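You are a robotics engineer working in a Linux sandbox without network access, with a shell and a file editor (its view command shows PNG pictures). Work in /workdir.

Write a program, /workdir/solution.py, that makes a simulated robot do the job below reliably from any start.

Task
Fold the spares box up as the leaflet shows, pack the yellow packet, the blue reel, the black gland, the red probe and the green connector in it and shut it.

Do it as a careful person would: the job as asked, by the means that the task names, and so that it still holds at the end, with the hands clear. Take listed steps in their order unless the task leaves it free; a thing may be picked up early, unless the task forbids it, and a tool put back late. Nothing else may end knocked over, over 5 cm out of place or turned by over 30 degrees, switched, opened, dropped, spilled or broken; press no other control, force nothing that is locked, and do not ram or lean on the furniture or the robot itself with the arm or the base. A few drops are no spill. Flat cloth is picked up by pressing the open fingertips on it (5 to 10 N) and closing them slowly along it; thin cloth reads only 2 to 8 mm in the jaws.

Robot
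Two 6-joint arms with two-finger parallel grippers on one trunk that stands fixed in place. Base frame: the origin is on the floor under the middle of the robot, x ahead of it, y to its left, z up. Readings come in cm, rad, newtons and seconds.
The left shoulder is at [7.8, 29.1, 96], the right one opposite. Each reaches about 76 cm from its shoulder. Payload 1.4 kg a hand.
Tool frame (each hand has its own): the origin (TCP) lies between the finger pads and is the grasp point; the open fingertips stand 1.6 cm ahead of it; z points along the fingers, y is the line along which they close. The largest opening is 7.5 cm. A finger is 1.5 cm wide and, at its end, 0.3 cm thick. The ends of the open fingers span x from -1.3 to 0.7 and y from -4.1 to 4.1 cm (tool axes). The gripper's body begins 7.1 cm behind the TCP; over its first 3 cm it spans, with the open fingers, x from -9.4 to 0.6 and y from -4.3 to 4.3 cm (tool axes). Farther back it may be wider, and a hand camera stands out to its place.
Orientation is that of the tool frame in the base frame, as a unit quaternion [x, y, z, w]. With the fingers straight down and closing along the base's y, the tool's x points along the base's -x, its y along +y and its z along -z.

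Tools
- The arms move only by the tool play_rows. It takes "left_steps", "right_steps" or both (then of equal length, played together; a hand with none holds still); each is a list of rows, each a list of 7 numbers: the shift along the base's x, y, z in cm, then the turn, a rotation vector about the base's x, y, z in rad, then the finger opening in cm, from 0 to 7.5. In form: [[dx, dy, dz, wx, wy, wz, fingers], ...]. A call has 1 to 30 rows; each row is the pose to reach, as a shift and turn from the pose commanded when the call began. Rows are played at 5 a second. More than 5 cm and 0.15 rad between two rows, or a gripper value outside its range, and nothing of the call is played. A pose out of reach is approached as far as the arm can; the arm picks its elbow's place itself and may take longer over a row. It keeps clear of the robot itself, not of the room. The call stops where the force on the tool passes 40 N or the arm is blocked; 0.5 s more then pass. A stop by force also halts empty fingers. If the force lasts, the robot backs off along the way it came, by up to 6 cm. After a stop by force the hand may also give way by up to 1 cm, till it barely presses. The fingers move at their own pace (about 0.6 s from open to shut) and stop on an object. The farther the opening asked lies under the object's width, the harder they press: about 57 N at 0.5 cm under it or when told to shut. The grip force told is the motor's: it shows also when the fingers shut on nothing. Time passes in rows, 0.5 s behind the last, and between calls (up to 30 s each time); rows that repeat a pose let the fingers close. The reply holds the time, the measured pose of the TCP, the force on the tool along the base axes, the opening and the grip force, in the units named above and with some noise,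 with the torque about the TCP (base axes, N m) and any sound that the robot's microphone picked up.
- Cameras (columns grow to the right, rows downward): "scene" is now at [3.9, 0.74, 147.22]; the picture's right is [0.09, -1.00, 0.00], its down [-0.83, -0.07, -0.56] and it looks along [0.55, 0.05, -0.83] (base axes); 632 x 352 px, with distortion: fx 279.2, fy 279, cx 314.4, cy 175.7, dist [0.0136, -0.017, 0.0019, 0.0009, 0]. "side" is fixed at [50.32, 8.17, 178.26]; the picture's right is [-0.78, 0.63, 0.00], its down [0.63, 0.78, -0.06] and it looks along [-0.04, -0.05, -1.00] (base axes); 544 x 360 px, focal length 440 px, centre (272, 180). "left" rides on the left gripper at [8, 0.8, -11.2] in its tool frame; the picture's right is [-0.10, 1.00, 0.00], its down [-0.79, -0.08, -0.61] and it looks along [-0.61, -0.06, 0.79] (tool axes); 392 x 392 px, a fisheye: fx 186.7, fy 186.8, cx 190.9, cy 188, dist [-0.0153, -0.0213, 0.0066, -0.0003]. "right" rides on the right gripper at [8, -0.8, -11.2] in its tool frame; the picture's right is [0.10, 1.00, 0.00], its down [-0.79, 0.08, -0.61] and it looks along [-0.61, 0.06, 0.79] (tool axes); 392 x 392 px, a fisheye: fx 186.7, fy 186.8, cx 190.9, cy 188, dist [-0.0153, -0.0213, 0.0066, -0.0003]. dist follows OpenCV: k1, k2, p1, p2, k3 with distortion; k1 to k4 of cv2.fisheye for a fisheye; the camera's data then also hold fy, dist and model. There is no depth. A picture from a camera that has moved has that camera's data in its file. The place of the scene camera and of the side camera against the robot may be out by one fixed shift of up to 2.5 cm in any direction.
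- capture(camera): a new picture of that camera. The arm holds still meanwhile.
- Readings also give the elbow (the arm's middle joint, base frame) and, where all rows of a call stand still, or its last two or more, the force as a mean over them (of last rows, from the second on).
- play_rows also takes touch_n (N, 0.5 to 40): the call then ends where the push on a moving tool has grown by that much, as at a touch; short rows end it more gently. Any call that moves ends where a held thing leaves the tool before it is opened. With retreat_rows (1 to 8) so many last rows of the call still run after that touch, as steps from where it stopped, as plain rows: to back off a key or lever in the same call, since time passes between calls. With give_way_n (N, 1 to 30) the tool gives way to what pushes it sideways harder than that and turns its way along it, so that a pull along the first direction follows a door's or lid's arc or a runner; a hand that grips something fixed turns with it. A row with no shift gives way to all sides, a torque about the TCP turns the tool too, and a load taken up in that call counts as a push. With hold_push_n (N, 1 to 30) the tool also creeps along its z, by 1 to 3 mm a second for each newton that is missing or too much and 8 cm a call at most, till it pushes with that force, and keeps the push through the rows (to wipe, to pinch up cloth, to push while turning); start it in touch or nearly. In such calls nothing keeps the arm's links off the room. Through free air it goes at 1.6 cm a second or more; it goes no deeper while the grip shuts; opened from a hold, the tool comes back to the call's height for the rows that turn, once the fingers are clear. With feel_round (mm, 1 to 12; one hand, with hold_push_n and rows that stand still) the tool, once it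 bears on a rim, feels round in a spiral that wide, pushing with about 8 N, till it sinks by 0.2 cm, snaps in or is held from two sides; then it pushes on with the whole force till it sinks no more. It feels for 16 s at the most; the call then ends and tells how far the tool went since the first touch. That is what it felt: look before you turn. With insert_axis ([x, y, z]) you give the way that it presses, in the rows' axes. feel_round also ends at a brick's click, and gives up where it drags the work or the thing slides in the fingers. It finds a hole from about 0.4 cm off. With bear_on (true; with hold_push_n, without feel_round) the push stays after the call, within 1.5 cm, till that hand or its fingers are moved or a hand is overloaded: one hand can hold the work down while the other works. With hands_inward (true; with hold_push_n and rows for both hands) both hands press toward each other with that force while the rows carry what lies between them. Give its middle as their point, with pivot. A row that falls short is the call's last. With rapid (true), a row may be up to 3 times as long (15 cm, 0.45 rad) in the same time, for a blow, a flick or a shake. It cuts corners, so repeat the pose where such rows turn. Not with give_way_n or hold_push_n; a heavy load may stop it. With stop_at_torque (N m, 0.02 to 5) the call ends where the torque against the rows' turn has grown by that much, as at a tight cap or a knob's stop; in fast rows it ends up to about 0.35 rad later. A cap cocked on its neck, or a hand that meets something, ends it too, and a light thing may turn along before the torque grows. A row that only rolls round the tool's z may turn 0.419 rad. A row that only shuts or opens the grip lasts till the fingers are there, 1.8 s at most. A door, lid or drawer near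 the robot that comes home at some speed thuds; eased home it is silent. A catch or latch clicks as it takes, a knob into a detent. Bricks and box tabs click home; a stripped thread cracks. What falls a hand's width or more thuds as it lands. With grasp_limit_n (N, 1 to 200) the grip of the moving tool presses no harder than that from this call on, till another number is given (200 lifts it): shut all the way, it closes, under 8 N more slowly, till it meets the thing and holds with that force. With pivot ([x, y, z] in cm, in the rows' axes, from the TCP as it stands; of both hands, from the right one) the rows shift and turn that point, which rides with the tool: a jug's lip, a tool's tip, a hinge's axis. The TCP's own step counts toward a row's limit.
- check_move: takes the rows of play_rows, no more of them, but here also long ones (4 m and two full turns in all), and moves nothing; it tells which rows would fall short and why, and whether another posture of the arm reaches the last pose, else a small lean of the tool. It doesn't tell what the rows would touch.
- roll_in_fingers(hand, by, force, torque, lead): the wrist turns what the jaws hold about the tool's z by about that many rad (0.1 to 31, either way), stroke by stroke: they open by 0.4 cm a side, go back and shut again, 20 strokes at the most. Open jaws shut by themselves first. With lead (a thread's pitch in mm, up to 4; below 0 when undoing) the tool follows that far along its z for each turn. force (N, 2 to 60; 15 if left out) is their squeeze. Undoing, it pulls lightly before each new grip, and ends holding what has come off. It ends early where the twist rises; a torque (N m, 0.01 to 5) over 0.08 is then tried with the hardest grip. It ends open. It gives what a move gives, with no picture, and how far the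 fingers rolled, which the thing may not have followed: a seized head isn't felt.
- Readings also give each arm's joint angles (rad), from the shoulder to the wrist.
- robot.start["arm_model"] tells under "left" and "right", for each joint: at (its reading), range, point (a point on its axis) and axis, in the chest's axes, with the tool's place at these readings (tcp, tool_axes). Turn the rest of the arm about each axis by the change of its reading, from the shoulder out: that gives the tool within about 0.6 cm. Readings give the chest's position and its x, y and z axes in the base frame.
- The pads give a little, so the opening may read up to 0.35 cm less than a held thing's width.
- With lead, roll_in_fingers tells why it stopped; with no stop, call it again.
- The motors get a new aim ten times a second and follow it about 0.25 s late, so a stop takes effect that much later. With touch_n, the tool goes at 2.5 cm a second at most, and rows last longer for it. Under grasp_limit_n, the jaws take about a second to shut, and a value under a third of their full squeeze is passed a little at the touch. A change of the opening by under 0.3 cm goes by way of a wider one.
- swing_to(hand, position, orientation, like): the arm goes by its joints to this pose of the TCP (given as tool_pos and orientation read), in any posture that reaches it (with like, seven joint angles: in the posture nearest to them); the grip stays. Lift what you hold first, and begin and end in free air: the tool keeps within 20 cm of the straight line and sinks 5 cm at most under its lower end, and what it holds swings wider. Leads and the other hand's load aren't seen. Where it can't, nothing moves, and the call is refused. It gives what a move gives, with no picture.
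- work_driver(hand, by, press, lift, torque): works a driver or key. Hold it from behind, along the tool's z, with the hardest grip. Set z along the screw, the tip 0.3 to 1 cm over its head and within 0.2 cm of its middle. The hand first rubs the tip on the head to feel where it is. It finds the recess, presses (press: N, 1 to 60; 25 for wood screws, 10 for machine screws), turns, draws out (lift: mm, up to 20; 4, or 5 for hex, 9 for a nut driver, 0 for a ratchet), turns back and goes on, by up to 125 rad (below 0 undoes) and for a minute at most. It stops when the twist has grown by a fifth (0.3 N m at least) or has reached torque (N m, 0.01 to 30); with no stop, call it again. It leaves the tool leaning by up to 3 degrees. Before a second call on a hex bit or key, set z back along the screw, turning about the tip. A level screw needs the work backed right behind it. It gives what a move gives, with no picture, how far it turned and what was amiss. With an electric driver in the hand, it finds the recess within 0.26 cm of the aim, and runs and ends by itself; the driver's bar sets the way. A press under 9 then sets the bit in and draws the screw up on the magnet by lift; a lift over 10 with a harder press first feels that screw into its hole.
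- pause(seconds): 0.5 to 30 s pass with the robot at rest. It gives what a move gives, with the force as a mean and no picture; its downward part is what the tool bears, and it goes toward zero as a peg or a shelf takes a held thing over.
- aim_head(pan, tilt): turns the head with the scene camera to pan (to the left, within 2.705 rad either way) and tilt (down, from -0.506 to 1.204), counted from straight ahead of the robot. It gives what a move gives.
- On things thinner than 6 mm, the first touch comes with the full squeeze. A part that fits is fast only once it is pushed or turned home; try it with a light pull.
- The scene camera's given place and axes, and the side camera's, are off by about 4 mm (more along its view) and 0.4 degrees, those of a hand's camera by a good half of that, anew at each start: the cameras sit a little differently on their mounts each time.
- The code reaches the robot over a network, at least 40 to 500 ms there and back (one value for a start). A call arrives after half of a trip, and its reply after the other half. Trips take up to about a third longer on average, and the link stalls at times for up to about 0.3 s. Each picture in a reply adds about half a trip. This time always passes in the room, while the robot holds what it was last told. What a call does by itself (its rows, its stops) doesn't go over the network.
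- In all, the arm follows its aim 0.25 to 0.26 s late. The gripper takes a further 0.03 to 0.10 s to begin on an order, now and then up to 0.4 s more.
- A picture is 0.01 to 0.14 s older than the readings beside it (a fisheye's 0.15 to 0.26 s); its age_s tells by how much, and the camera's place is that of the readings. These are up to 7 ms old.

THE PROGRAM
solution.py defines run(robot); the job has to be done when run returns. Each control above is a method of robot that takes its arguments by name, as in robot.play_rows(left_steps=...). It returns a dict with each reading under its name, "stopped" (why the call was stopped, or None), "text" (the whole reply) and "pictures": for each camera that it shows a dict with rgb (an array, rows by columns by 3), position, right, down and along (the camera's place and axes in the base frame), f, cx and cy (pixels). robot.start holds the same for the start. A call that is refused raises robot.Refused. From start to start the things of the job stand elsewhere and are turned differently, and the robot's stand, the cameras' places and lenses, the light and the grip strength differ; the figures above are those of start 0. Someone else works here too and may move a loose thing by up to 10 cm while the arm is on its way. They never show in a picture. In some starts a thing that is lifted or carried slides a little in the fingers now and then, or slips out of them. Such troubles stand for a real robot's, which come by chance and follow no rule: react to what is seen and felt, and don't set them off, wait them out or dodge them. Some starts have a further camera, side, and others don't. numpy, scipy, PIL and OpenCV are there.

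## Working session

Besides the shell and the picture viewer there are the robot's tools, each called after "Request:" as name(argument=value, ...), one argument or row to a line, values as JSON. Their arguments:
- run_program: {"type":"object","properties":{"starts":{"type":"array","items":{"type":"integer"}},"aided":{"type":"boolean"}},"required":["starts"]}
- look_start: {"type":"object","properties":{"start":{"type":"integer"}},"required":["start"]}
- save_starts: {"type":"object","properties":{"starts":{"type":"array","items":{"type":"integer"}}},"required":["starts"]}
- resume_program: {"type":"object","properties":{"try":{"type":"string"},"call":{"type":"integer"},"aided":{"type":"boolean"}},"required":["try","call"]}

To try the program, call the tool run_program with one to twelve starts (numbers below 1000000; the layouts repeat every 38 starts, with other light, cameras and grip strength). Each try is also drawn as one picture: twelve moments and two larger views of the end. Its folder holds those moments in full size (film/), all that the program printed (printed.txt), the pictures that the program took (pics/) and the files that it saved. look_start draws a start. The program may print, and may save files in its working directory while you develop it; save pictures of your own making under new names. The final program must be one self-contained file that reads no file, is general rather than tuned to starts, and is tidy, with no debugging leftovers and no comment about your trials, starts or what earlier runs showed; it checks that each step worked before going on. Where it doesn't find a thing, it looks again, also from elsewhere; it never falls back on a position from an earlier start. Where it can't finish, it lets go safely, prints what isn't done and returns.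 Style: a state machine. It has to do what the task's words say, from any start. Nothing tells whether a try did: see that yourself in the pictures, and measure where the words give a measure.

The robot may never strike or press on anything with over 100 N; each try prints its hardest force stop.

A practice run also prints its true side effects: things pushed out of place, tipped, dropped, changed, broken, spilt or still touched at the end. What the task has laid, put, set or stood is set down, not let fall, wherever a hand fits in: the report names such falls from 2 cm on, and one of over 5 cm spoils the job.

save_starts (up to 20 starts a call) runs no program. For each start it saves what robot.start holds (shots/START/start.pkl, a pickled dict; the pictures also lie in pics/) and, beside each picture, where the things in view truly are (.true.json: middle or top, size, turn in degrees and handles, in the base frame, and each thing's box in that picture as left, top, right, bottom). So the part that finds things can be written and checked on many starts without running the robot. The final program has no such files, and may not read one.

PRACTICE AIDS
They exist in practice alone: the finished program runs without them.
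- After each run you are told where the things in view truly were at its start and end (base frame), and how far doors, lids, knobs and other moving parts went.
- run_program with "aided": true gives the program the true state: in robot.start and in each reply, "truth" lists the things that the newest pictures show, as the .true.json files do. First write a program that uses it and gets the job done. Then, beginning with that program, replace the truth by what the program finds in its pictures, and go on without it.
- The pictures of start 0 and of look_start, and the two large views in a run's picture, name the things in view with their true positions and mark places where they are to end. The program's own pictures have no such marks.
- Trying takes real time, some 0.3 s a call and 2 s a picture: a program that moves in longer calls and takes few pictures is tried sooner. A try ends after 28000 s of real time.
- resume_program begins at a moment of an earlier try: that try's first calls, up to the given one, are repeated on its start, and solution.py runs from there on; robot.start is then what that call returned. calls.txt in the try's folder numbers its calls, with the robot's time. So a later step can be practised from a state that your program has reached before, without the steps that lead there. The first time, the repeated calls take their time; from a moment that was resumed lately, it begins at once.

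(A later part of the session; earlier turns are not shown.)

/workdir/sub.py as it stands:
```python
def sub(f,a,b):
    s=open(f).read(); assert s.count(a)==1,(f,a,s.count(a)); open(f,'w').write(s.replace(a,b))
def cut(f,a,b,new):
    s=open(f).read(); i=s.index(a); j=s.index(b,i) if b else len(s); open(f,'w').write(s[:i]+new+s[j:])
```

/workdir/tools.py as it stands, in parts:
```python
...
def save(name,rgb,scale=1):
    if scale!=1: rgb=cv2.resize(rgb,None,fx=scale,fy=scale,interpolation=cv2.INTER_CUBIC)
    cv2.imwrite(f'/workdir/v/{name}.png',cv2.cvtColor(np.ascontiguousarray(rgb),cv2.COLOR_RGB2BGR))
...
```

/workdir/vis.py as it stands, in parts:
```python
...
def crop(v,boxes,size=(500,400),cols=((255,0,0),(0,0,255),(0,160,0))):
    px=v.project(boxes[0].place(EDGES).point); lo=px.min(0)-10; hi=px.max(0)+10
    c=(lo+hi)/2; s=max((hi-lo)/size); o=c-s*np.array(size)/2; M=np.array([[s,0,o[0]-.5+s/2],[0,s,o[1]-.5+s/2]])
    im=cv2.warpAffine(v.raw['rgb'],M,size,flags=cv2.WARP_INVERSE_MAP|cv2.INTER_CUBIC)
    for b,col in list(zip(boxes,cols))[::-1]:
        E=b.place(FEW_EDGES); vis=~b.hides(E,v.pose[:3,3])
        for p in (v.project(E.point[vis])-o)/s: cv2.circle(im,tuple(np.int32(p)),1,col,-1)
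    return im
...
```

```bash
cd /workdir; ls runs/072_start140 runs/072_start140/pics | head -30; ls runs/072_start140/pics | wc -l; head -c 1200 runs/072_start140/calls.txt; cat src/devjob.py; cat q16.py q21.py
```

```text
runs/072_start140:
calls.txt
film
film.png
pics
printed.txt
solution.py

runs/072_start140/pics:
000_left.json
000_left.png
000_right.json
000_right.png
000_scene.json
000_scene.png
000_side.json
000_side.png
008_scene.json
008_scene.png
011_left.json
011_left.png
015_left.json
015_left.png
019_left.json
019_left.png
023_left.json
023_left.png
028_left.json
028_left.png
032_left.json
382
1 1.3 s aim_head
2 2.2 s play_rows
3 3.0 s swing_to
4 4.0 s play_rows
5 4.8 s swing_to
6 9.0 s play_rows
7 9.1 s capture
8 12.3 s play_rows
9 13.3 s play_rows
10 13.3 s capture
11 15.9 s play_rows
12 16.9 s play_rows
13 16.9 s capture
14 20.7 s play_rows
15 21.7 s play_rows
16 21.8 s capture
17 28.6 s play_rows
18 29.5 s play_rows
19 29.6 s capture
20 36.3 s play_rows
21 37.3 s play_rows
22 38.3 s play_rows
23 38.4 s capture
24 43.1 s play_rows
25 44.0 s play_rows
26 44.1 s capture
27 46.8 s play_rows
28 47.8 s play_rows
29 47.9 s capture
30 51.7 s play_rows
31 52.7 s play_rows
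32 52.8 s capture
33 56.5 s play_rows
34 57.5 s play_rows
35 57.5 s capture
36 60.6 s play_rows
37 61.6 s play_rows
38 61.7 s capture
39 65.8 s play_rows
40 66.8 s play_rows
41 66.8 s capture
42 71.5 s play_rows
43 72.5 s play_rows
44 72.6 s capture
45 76.5 s play_rows
46 76.6 s capture
47 80.1 s play_rows
48 81.0 s play_rows
49 81.1 s capture
50 84.0 s play_rows
51 85.0 s play_rows
52 85.1 s capture
53 90.6 s play_rows
54 91.6 s play_rows
55 91.7 s capture
56 98.4 s play_rows
57 99.4 s play_rows
58 99.5 s capture
59 106.2 s play_rows
60 107.2 s play_rows
61 108.2 s play_rows
62 108.2 s capture
63 112.5 s pl"dev harness: truth overrides + logging"
import sys,os,time,pickle,traceback,zlib; sys.path.insert(0,'/workdir/src')
import final
from final import *
np.set_printoptions(precision=1,suppress=True,linewidth=200)
TN={h:'spares box '+h.replace('wing','lid wing').replace('flap','lid flap') for h in HINGES}
AB={h:''.join(w[0] for w in h.split()).upper() for h in HINGES}; AB['flap']='FL'; AB['lid']='LID'
KNOWN=set(pickle.load(open('/workdir/shots/0/start.pkl','rb')))|{'truth'}
START=int(os.getcwd().split('start')[-1].split('_')[0]) if 'start' in os.getcwd() else 33
class D: T={}; fresh=set(); G=np.eye(4); log=[]; job=None; cache=False; n=0
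def P(*a,**k): print(*a,**k,flush=True)
_take=Rig.take
def take(s,r):
    D.n+=1
    for t in r.get('truth',[]): D.T[t['name']]=t; D.fresh.add(t['name'])
    odd=[k+': '+str(v)[:150] for k,v in r.items() if k not in KNOWN and 'mean' not in k and 'allow a turn' not in k and 'stop' not in k and k!='taken']
    if odd: P('   !',D.n,str(odd).split('can: ')[-1].replace('the arm would meet','meets').replace('(1 is at the shoulder)','')[:110])
    if r['stopped']: P('   STOP',D.n,r['stopped'][11:80],r['left_force'],r['right_force'])
    return _take(s,r)
Rig.take=take
_move=Rig.move
def move(s,paths,*a,**k):
    err=None; D.moving=True
    try: return _move(s,paths,*a,**k)
    finally:
        fr=sys._getframe(1); names=[]
        while fr and len(names)<5: names.append(fr.f_code.co_name); fr=fr.f_back
        R=s.readings
        with open('trace.pkl','ab') as f: pickle.dump(dict(n=D.n,t=R['clock'],who=names,box=D.job.bench.box and D.job.bench.box.pose,k=k,text=R['text'][:0],stop=R['stopped'],
          arms={x.name:dict(goal=(paths[x][-1].pose,paths[x][-1].gap,paths[x][-1].push,paths[x][-1].at) if x in paths else None,pose=x.pose(paths[x][-1].push if x in paths else np.zeros(3)),cmd=x.command,read=x.reading(),gap=x.gap,ff=x.read('finger_force'),force=x.read('force'),q=x.read('joint angles')) for x in s.arms}),f)
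Rig.move=move
def truebox():
    b=D.T['spares box']; yaw=b['yaw']; c=vec(*b['centre']); e=[]
    for n,y in (('lid flap',25.57),('lid',12.27),('inner wall',-12.93)):
        t=D.T.get('spares box '+n)
        if t and t['name'] in D.fresh:
            d=turn(Z,-yaw)@(vec(*t['pivot'])-c)
            if abs(d[1]-y)<.3: e.append((-d[0]/y,y*y))
    if e: yaw+=np.clip(np.degrees(sum(a*w for a,w in e)/(60+sum(w for a,w in e))),-.5,.5)
    return D.G@table_pose(c[0],c[1],yaw)
def trueangles():
    A={h:D.T[TN[h]]['now'] for h in HINGES if TN[h] in D.T}
    for n,k,L in (('lid','back wall',5.12),('wall top','front wall',5.13)):
        if TN[k] not in D.fresh and TN[n] in D.fresh and 'spares box' in D.fresh:
            b=D.T['spares box']; d=turn(Z,-b['yaw'])@(vec(*D.T[TN[n]]['pivot'])-vec(*b['centre'])); A[k]=D.T[TN[k]]['now']=bearing((abs(d[1])-7.15,d[2]))
    return A
def angstr(names=HINGES):
    A=trueangles(); b=D.T.get('spares box')
    return ' '.join('%s=%.0f%s'%(AB[h],A[h],'' if TN[h] in D.fresh else '?') for h in names if h in A and abs(A[h])>1.5)+(' @%.1f,%.1f,%.0f t%s'%(*b['centre'][:2],b['yaw']%360,b['tilt']) if b else '')
def trueplace(part):
    t=D.T[part.name]; return D.G@table_pose(*t['centre'][:2],t['yaw']+90*(t['size'][0]<t['size'][1]))
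_init=View.__init__
def init(s,p,arm): _init(s,p,arm); s.raw=p
View.__init__=init
def packv(v): return dict(pic={k:x for k,x in v.raw.items() if k!='rgb'},png=cv2.imencode('.png',v.raw['rgb'])[1],pose=v.pose,arm=v.arm and v.arm.name,tools=[a.pose() for a in D.job.rig.arms])
def log(kind,views,**k):
    with open('log.pkl','ab') as f: pickle.dump(dict(kind=kind,n=D.n,views=[packv(v) for v in views],T=dict(D.T),fresh=set(D.fresh),G=D.G,**k),f)
def snap(tag,names=HINGES,cams=(None,)):
    D.fresh=set(); rig=D.job.rig
    views=[rig.view(c) for c in cams]
    log('snap',views,tag=tag,true=(truebox(),trueangles()))
    P('    ',tag,angstr(names),'gap %.2f f%.0f'%(D.job.hands.front_arm.gap,D.job.hands.front_arm.read('finger_force')),rig.left.read('force'),rig.right.read('force'))
_cal=Bench.calibrate
def calibrate(s,ov):
    f='/workdir/cal/new_%d.pkl'%START
    if os.path.exists(f) and D.cache:
        c=Calibration(s.rig,s.box); c.first_guess,e=pickle.load(open(f,'rb')); c.first_guess=Box(c.first_guess); c.misfits(e); s.box=c.box; ok=True
    else:
        ok=_cal(s,ov); c=D.cal
        P('cal',ok,list(Counter(o.view.arm and o.view.arm.name for o in c.outlines).values()),'rms %.2f'%np.mean([np.sqrt(np.mean(m**2)) for m in c.misfits(c.errors)[:-2]]),[m.round(1) for m in c.misfits(c.errors)[-2:]])
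        if ok: pickle.dump((c.first_guess.pose,c.errors),open(f,'wb'))
    if 'spares box' in D.T:
        D.G=np.eye(4); D.G=s.box.pose@inverse(D.B0)
    P('table front %.1f left %.1f leaflet %.1f G'%(s.front_edge,s.left_edge,s.leaflet),(s.box.pose[:2,3]-D.B0[:2,3]) if 'spares box' in D.T else '','t=%.0f'%s.rig.readings['clock']); return ok
Bench.calibrate=calibrate
_ci=Calibration.__init__
def ci(s,*a): _ci(s,*a); D.cal=s
Calibration.__init__=ci
_fb=Bench.find_blank
def fb(s):
    v=_fb(s)
    if 'spares box' in D.T: D.G=np.eye(4); D.B0=truebox()
    return v
Bench.find_blank=fb
_watch=Bench.watch
def watch(s,*a): D.fresh=set(); D.views=_watch(s,*a); return D.views
Bench.watch=watch
_measure=final.measure
def measure(views,box,hoped):
    new,share=_measure(views,box,hoped); msg=''
    if 'spares box' in D.T:
        A=trueangles(); T=truebox(); e=difference(T,new.pose); log('look',views,before=(box.pose,box.angles),hoped=hoped,true=(T,A),got=(new.pose,new.angles))
        names=[h for h in HINGES if h in hoped or abs(A.get(h,0)-new.angles[h])>9 and TN[h] in D.fresh]
        msg=' '.join('%s=%.0f/%.0f%s'%(AB[h],new.angles[h],A.get(h,0),'' if TN[h] in D.fresh else '?') for h in names)
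        if norm(e[:3])>.45 or abs(e[5])>.025: msg+=' POSE %.1f %.1f %.1f'%(e[0],e[1],np.degrees(e[5]))
        if D.T['spares box']['tilt']>2: msg+=' TILT %d'%D.T['spares box']['tilt']
    else:
        log('look',views,before=(box.pose,box.angles),hoped=hoped,got=(new.pose,new.angles)); msg=' '.join('%s=%.0f'%(AB[h],new.angles[h]) for h in hoped)
    P('  look %.0fs'%D.job.rig.readings['clock'],msg,'@%.1f,%.1f,%.0f'%(*new.pose[:2,3],bearing(new.pose[:,0])%360),'share %.2f'%share*int(share<.6))
    return new,share
final.measure=measure
def parterr(s,p):
    if p.name not in D.fresh: return ''
    e=inverse(trueplace(p))@s.places[p]; a=0 if p.round else (bearing(e[:,0])+90)%180-90
    return ' ERR %s %.1f %.1f %.0f'%(p.name[:3],*e[:2,3],a) if norm(e[:2,3])>.8 or abs(a)>12 else ''
_spot=Bench.spot
def spot(s,v,p,*a):
    r=_spot(s,v,p,*a); D.worth=r[0]; D.seen.append('%s%.2f'%(p.name[:3],r[0]))
    if v is not D.lastview: D.lastview=v; log('spot',[v],part=p.name,around=a[0],box=(s.box.pose,s.box.angles))
    return r
Bench.spot=spot; D.lastview=None; D.seen=[]
_fp=Bench.find_parts
def find_parts(s,parts):
    D.fresh=set(); D.seen=[]; first=not s.places
    try: _fp(s,parts)
    finally: P('  parts',*(D.seen if first or len(D.seen)>len(parts) else ()),*('%.0f,%.0f'%tuple(s.places[p][:2,3])+parterr(s,p) for p in parts if p in s.places))
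Bench.find_parts=find_parts
_loc=Bench.locate
def locate(s,part,arm):
    D.fresh=set(); old=s.places[part]; r=_loc(s,part,arm); b=inverse(s.box.pose)@s.places[part]; moved=norm(old[:3,3]-s.places[part][:3,3])
    if D.worth<.65 or moved>1.2 or parterr(s,part) or norm(b[:2,3])<8: P('  locate %.2f moved %.1f box(%.1f %.1f %.0f)'%(D.worth,moved,*b[:2,3],bearing(b[:,0])),parterr(s,part))
    return r
Bench.locate=locate
def traced(cls,name):
    f=getattr(cls,name)
    def g(s,*a,**k):
        P(name,*[x.name if hasattr(x,'name') else np.round(x,1) if isinstance(x,(float,np.floating)) else '' if isinstance(x,(Way,np.ndarray,cKDTree)) else x for x in a]); r=f(s,*a,**k)
        if isinstance(r,(bool,np.bool_)) and not r: P('   ->',r)
        return r
    setattr(cls,name,g)
for n in 'press_lid straddle_front drag pinch_up push_over fold_ear roll_front lock_front press_wall_top lift_lid raise_lid lower_lid tuck_flap pick put draw_closer'.split(): traced(Hands,n)
traced(Job,'recover'); traced(Job,'set_aside')
_choose=Arm.choose
def choose(s,plan,options,enough=1.5,**k):
    o,m=_choose(s,plan,options,enough,**k)
    if not k and (m<1 or len(o)>2): P('   <%s %s %.1f>'%(s.name,tuple(np.round(x,1).item() if not isinstance(x,str) else x for x in o),m))
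    return o,m
Arm.choose=choose
def main(robot,cls=Job):
    t=time.time()
    for x in robot.start.get('truth',[]): D.T[x['name']]=x
    try: D.job=cls(robot); D.job.run()
    except Stuck as e: P('STUCK',e)
    except Exception: P(traceback.format_exc())
    P('FINAL',D.job.step.name,D.job.trouble,angstr())
    P('END sim %.0f real %.0f cpu %.0f'%(D.job.rig.readings['clock'],time.time()-t,time.process_time()),'\n'*3000)
from tr import *
run=sys.argv[1]
for s in sys.argv[2:]:
    R=load(run,s); txt=open(f'runs/{run}_start{s}/printed.txt').read()
    print('==',s)
    for r in R:
        if 'push_over' in r['who'] and 'wings' in r['who']+['wings']*0 or ('push_over' in r['who'] and r['n']>350):
            B=inverse(r['box'])
            for n,a in r['arms'].items():
                if a['goal'] is None or a['goal'][0] is None: continue
                G,gap,push,at=a['goal']; d=difference(a['read'],a['cmd'])
                if norm(push)>5 and abs(apply(B@G,at)[0])>3: print(r['n'],n[0],'goal',apply(B@G,at),'is',apply(B@a['pose'],at),'push',(B[:3,:3]@push).round(1),'rot',np.degrees(B[:3,:3]@difference(G,a['pose'])[3:]).round(0),'cmd %.1f/%.0f'%(norm(d[:3]),np.degrees(norm(d[3:]))),'F',(B[:3,:3]@a['force']).round(0),'z',(B[:3,:3]@G[:3,2]).round(1),'x',(B[:3,:3]@G[:3,0]).round(1))
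import sys,glob
from tr import *
for run in sys.argv[2:]:
  for d in sorted(glob.glob(f'runs/{run}_start*')):
    s=int(d.split('start')[1])
    try: L=load(run,s,'log'); T=load(run,s)
    except Exception: continue
    looks=[e for e in L if e['kind']=='look' and 'true' in e]; out=[]
    for a,b in zip(looks,looks[1:]):
        names=[n for n in b['hoped'] if sys.argv[1] in n]
        if len(names)!=1: continue
        n=names[0]
        R=[r for r in T if a['n']<r['n']<b['n']]
        op='P' if any('push_over' in r['who'] for r in R) else 'c' if any('pinch_up' in r['who'] for r in R) else None
        if not op: continue
        rot=np.degrees(difference(a['got'][0],b['got'][0])[5])
        out.append('%s%s%.0f/%.0f'%(op,n[0],b['got'][1][n],b['true'][1].get(n,-99))+('(r%.0f)'%rot if abs(rot)>2 else ''))
    print(run,s,*out)
```

View /workdir/runs/072_start140/film.png

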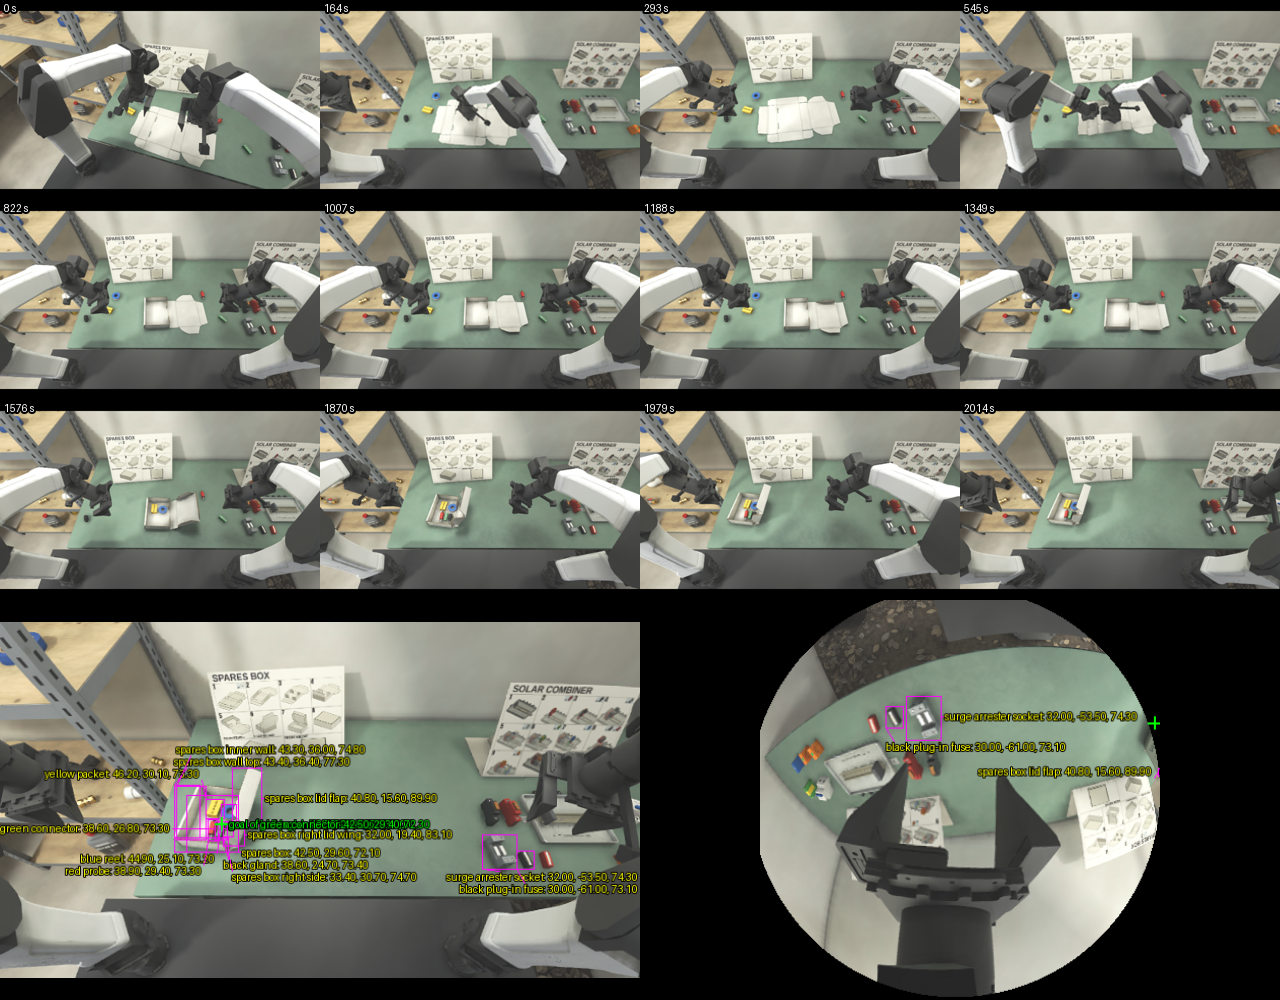

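```bash
cd /workdir && cat > seq.py <<'E'
import sys,glob,re
from PIL import Image,ImageDraw
run,s=sys.argv[1:3]; t0,t1=map(float,sys.argv[3:5]); cam=sys.argv[5] if len(sys.argv)>5 else 'right'
d=f'runs/{run}_start{s}'
calls=[l.split() for l in open(d+'/calls.txt')]
T={int(c[0]):float(c[1]) for c in calls}
print('pauses',[c[1] for c in calls if c[3]=='pause'])
fs=sorted(glob.glob(d+f'/pics/*_{cam}.png'),key=lambda f:int(f.split('/')[-1].split('_')[0]))
ims=[]
for f in fs:
    n=int(f.split('/')[-1].split('_')[0]); t=T.get(n-1,0)
    if t0<=t<=t1:
        im=Image.open(f).convert('RGB')
        im=im.crop((80,40,310,250)).resize((276,252)) if cam!='scene' else im.crop((230,130,460,280)).resize((386,252))
        ImageDraw.Draw(im).text((3,3),f'{n} {t:.0f}s',fill=(255,0,0)); ims.append(im)
w,h=ims[0].size; c=5 if cam!='scene' else 4
o=Image.new('RGB',(w*c,h*((len(ims)+c-1)//c)))
for i,im in enumerate(ims): o.paste(im,(w*(i%c),h*(i//c)))
o.save(f'v/seq_{run}_{s}_{cam}.png')
E
python3 seq.py 072 140 800 1400; python3 seq.py 072 129 800 1450 left; for s in 124 125 131 137 138 139 132 150; do echo -n "$s: "; grep pause runs/072_start$s/calls.txt | awk '{printf "%s ",$2}'; echo; done; python3 q21.py wing 066 067 068
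```

```text
pauses ['504.2', '545.1', '1079.0', '1134.5', '1334.9', '1498.8', '1735.4', '1799.7', '1865.8', '1931.2']
pauses ['647.6', '689.2', '1096.5', '1147.6', '1350.9', '1593.8', '1665.8', '1735.5', '1804.5', '1877.0', '1960.3']
124: 571.4 611.6 1111.6 1166.6 1416.7 1554.0 1800.0 
125: 779.6 823.9 1593.2 1654.7 1792.9 2048.7 
131: 656.0 697.7 1144.5 1199.7 1330.5 1588.5 
137: 474.4 512.9 1033.5 1087.7 1253.3 1380.4 1631.2 1695.0 1722.6 
138: 614.9 655.0 1072.0 1127.6 1258.5 1498.4 
139: 604.0 652.7 1099.6 1159.0 1304.2 1583.2 
132: 773.2 825.7 1522.6 1586.0 1728.7 2008.5 
150: 914.5 963.6 1468.8 1521.7 1717.6 1988.0 
066 27
066 29
066 30
066 31 cl1/0 cl11/10 cl25/26 cr17/20 cr35/37 Pl101/102 Pr80/79 Pr106/103
066 32
066 35 cl4/3 cl3/2 cl3/2 cl4/4 cl24/25 cr18/22 cr41/41 Pl94/98 Pr78/76 Pr104/101
066 37 cl3/4 cl17/20 cl30/32 cr23/24 cr46/45 Pl100/99 Pr72/73 Pr101/100
066 39
066 44 cl11/11 cl29/30 cr10/15 cr29/33 Pl98/103 Pr76/73 Pr86/85
066 50 cl10/10 cl30/30 cr18/18 cr39/37 Pl76/80 Pl84/89(r-2) Pl84/90 Pl84/91 Pl92/101 Pr74/69 Pr72/79 Pr80/79 Pr80/79 Pr70/88
066 58 cl7/7 cl25/26 cr17/19 cr38/38 Pl99/101 Pr72/72 Pr103/100
066 74 cr1/1 cr24/23 cl26/23 cl43/42 Pr94/94 Pl70/73 Pl86/85
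067 32 cl10/9 cl13/12 cl24/24 cr11/12 cr28/30 Pl101/103 Pr108/103
067 50 cl19/19 cl32/32 cr18/21 cr36/37 Pl98/103 Pr112/103
067 52 cl1/1 cl12/11 cl28/28 cr20/22 cr38/40 Pl100/103 Pr106/103
067 54 cl12/11 cl28/28 cr22/22 cr38/36 Pl98/103 Pr104/103
067 65 cl-1/0 cl2/2 cl4/4 cl15/16 cl23/24(r-2) cr0/2 cr18/20 cr35/36 Pl100/103 Pr62/63 Pr68/67 Pr68/67 Pr68/68 Pr68/68 Pr68/68 Pr68/68 Pr62/67 cr88/84(r-3)
067 67 cl6/6 cl6/7 cl22/23 cr16/18 cr28/33 cr68/71(r-2) Pl101/103 Pr68/67 Pr66/68 Pr68/69 Pr68/67 Pr66/67 Pr68/69 Pr68/68 Pr68/68 cr92/85(r-3)
067 68 cl9/10 cl26/27 cr12/13 cr26/27 cr48/50 Pl100/103 Pr106/103
067 71 cl7/8 cl20/23 cl32/36 cr17/19 cr35/34 Pl104/103 Pr68/68 Pr68/70 Pr104/103
068 104 cl3/5 cl15/16 cl28/29 cr12/13 cr28/30 Pl104/103 Pr104/103
068 76 cl3/3 cl3/3 cl3/3 cl4/3 cl23/24 cr20/22 cr42/42 Pl101/103 Pr106/103
068 78 cl2/2 cl22/24 cr13/14 cr31/32 Pl104/103 Pr104/102
068 79 cl2/3 cl21/23 cl38/38(r-2) cr18/21 cr41/40 Pl100/103 Pr104/103
068 80 cl10/12 cl28/30 cr20/22 cr40/40 Pl103/103 Pr106/103
068 97 cl1/1 cl1/1 cl21/22 cr16/18 cr32/33 Pl101/103 Pr106/103
```

View /workdir/v/seq_072_140_right.png

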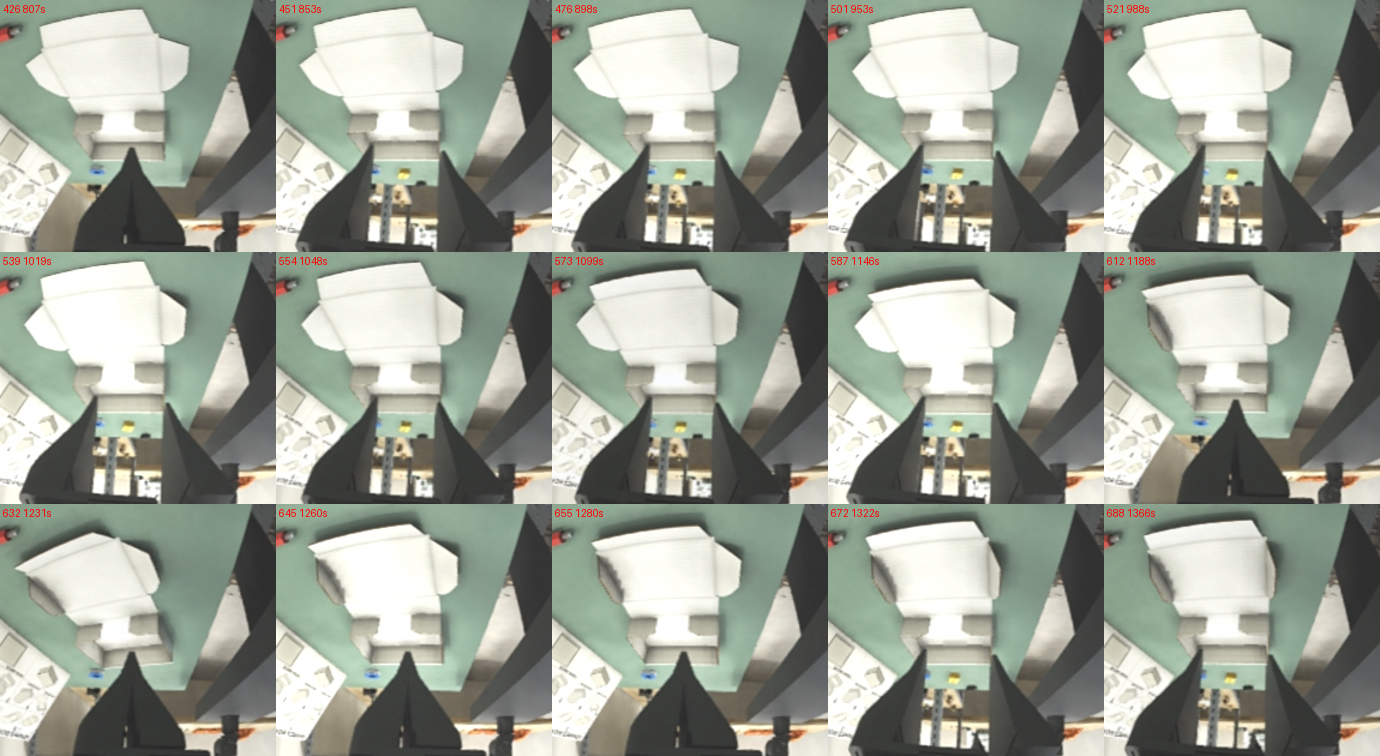

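```bash
cd /workdir && cat x4.py; sed -i 's/n=int(f.split(.\/.)\[-1\].split(._.)\[0\]); t=T.get(n-1,0)/n=int(f.split("\/")[-1].split("_")[0]); t=PT.get(n,0)/' seq.py && python3 - <<'E'
from sub import *
sub('seq.py',"print('pauses'","PT={}; k=0\nfor c in calls:\n    if c[3]=='capture': k+=1; PT[int(c[0])+k]=float(c[1])\nprint('pauses'")
E
python3 seq.py 072 129 1050 1600 left; python3 seq.py 072 137 1560 1800 right;  python3 seq.py 072 137 1560 1800 left; python3 seq.py 072 137 1000 1800 scene; cat fake.py | head -70
```

```text
D.cache=True
# wall-top crease and wings only, with looks along the wing's push
def sides(s):
    if s.start_crease(s.hands.front_arm,'wall top','far side',10.5): return State.SIDES
    return State.WINGS
Job.sides=sides
_w=Job.wings
def wings(s):
    s.bench.box.angles['front wall']=71 if False else s.bench.box.angles['front wall']
    hands=s.hands; names=('left wing','right wing')[::int(hands.sense)]
    if any(s.start_crease(hands.lid_arm,*c) for c in zip(names,('square','lid'),(21,28))): return State.WINGS
    for name in names:
        if s.angles[name]<85:
            s.must(f'folding the {name}',3); s.bring('square')
            with s.bench.working(wished(name)):
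                hands.hold_down(hands.front_arm,9,22); D.wing=name
                hands.push_over(hands.lid_arm,name,165,(13,9,16)[(s.tries[f'folding the {name}']-1)%3],9.5); D.wing=None
                hands.front_arm.rise()
            return State.WINGS
    return State.DONE
Job.wings=wings; D.wing=None
_go=Arm.go
def go(s,*ways,**k):
    if D.wing and k.get('hold')==2 and len(ways)>9 and START in (36,12,24):
        B=inverse(D.job.bench.box.pose)
        for a,b in ((0,4),(4,7),(7,9),(9,11),(11,12),(12,13)):
            _go(s,*ways[a:b],step=1,hold=1); w=ways[b-1]
            snap('goal %s is %s'%(apply(B,w.point),apply(B@s.pose(w.push),w.at)),(D.wing,'lid'))
        return
    return _go(s,*ways,**k)
Arm.go=go
pauses ['647.6', '689.2', '1096.5', '1147.6', '1350.9', '1593.8', '1665.8', '1735.5', '1804.5', '1877.0', '1960.3']
pauses ['474.4', '512.9', '1033.5', '1087.7', '1253.3', '1380.4', '1631.2', '1695.0', '1722.6']
pauses ['474.4', '512.9', '1033.5', '1087.7', '1253.3', '1380.4', '1631.2', '1695.0', '1722.6']
pauses ['474.4', '512.9', '1033.5', '1087.7', '1253.3', '1380.4', '1631.2', '1695.0', '1722.6']
"offline dry run: kinematic robot, scripted box"
import sys,runpy,os; sys.path.insert(0,'/workdir/src')
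import tools, devjob
from devjob import *
class Fake:
    class Refused(Exception): pass
    def __init__(s,n):
        s.start=tools.start(n); s.st={k:v for k,v in s.start.items() if k!='pictures'}; s.T=T=tools.truth(n)
        for k in TN.values(): T[k]=dict(name=k,now=0,pivot=[0,0,0],centre=[0,0,0])
        s.st['truth']=list(T.values()); s.start['truth']=s.st['truth']
    def reply(s,**k): s.st['clock']+=.4; return dict(s.st,stopped=None,text='',**k)
    limit=0
    def play_rows(s,**kw):
        s.limit=kw.get('grasp_limit_n',s.limit)
        for h in ('left','right'):
            rows=kw.get(h+'_steps')
            if rows:
                a=np.array([[0]*7]+rows); assert len(rows)<=30 and np.linalg.norm(np.diff(a[:,:3],axis=0),axis=1).max()<5.01
                r=rows[-1]; s.st[h+'_tool_pos']=list(np.array(s.st[h+'_tool_pos'])+r[:3]); s.st[h+'_finger_gap']=max(r[6],4.2 if s.limit==30 else .85)
                s.st[h+'_orientation']=list((Rotation.from_rotvec(r[3:6])*Rotation.from_quat(s.st[h+'_orientation'])).as_quat()); n=len(rows)
        s.st['clock']+=n/5+.5; return s.reply()
    def capture(s,camera): return s.reply(pictures={camera:s.start['pictures'].get(camera)})
    def pause(s,seconds): s.st['clock']+=seconds; return s.reply()
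    def swing_to(s,hand,position,orientation,like=None): s.st[hand+'_tool_pos']=position; s.st[hand+'_orientation']=orientation; return s.reply()
    def aim_head(s,**k): return s.reply()
def setang(**k):
    for h,v in k.items(): f.T[TN[h]]['now']=v
def after(name,fn):
    o=getattr(Hands,name)
    def g(s,*a): r=o(s,*a); fn(s,*a); return r
    setattr(Hands,name,g)
devjob.log=lambda *a,**k:None; Rig.move=devjob._move
after('drag',lambda s,G:f.T['spares box'].update(centre=[*G[:2,3],72.1],yaw=bearing(G[:,0])))
after('pinch_up',lambda s,a,n,t,k:setang(**{n:t+25}))
after('push_over',lambda s,a,n,*r:setang(**{n:53 if n=='flap' else 88}))
after('fold_ear',lambda s,a,n:setang(**{n:92}))
after('lock_front',lambda s:setattr(s.rig,'clicks',2) or setang(**{'front wall':90,'wall top':90,'inner wall':90}))
after('lift_lid',lambda s:setang(**{'back wall':18,'lid':5})); after('raise_lid',lambda s:setang(**{'back wall':35,'lid':8})); after('tuck_flap',lambda s,*a:setang(**{'back wall':90,'lid':90}))
after('pick',lambda s,a,p,r:setattr(f,'held',(p,r)))
def placed(s,a,w):
    t=f.T[f.held[0].name]; t.update(centre=list(w.point),yaw=bearing(w.pose[:,1])-90-f.held[1][0]-90*(t['size'][0]<t['size'][1])); P('    at',w.point[:2])
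after('put',placed); after('draw_closer',lambda s,a,p:f.T[p.name]['centre'].__setitem__(0,f.T[p.name]['centre'][0]-8))
def cal(s,ov):
    middle=apply(s.box.pose,(0,6,0)); shift=np.clip(middle - (44, -2, TABLE), (-2, -12, 0), (4, 4, 0))
    P('table',s.front_edge,s.left_edge,s.leaflet,'stations',[sum(any(arm.margin([looking(vec(x,y*arm.side,z)+k*shift,middle,az*arm.side)])>.7 for k in (1,0)) for x,y,z,az in s.STATIONS) for arm in s.rig.arms],
      [sum(arm.margin([looking(vec(*e)*(1,arm.side,1),vec(*t,TABLE)*(1,arm.side,1),az*arm.side)])>1 for e,t,az in s.LOOKOUTS) for arm in s.rig.arms]); return True
Bench.calibrate=cal
def fb(s):
    v=View(f.start['pictures']['scene'],None); s.box=fit_box([v],Box(truebox()))[0]; d=truebox()[:3,3]-s.box.pose[:3,3]; v.pose=pose(None,d)@v.pose; s.box=Box(truebox()); _mt(s,v)
    Q=np.array([f.T[p.name]['centre'] for p in PARTS]); s.left_edge=max(s.left_edge,31,Q[:,1].max()+3); s.rig.shelf=vec(s.front_edge+24,s.left_edge+1)
    y=s.rig.horizon[0]; far=np.where(abs(y)<22,s.leaflet,85)
    for q in Q:
        if q[0]>s.leaflet-3: far[abs(y-q[1])<10]=99
    s.rig.horizon=y,far; x,y=PLAN[...,0],PLAN[...,1]
    s.room=np.min([x-s.front_edge,s.left_edge-y,y-(s.left_edge-97),np.maximum(s.leaflet-x,abs(y)-22)],0); s.overview(); return v
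_mt=Bench.map_table; Bench.map_table=lambda s,v:None; Bench.find_blank=fb; Rig.view=lambda s,a=None:None
def fp(s,parts):
    s.overview()
    for p in parts: s.places[p]=trueplace(p)
Bench.find_parts=fp; Bench.locate=lambda s,p,a:True
_go=Rig.move
def mv(s,paths,*a,**k):
    for arm,p in paths.items():
        p=[w for w in p if w.pose is not None]
        if p:
            t=arm.trim; arm.trim=np.zeros(6); m=arm.margin(p); arm.trim=t
            if m<.3: P('      margin',arm.name,'%.1f'%m,*[f.name for f in traceback.extract_stack()[-7:-1] if f.name not in ('g','go','run','working','__exit__')])
    return _go(s,paths,*a,**k)
Rig.move=mv
def look(s): s.watch(); s.box=Box(truebox(),trueangles())Traceback (most recent call last):
  File "/workdir/seq.py", line 19, in <module>
    w,h=ims[0].size; c=5 if cam!='scene' else 4
        ~~~^^^
IndexError: list index out of range
Traceback (most recent call last):
  File "/workdir/seq.py", line 19, in <module>
    w,h=ims[0].size; c=5 if cam!='scene' else 4
        ~~~^^^
IndexError: list index out of range
```

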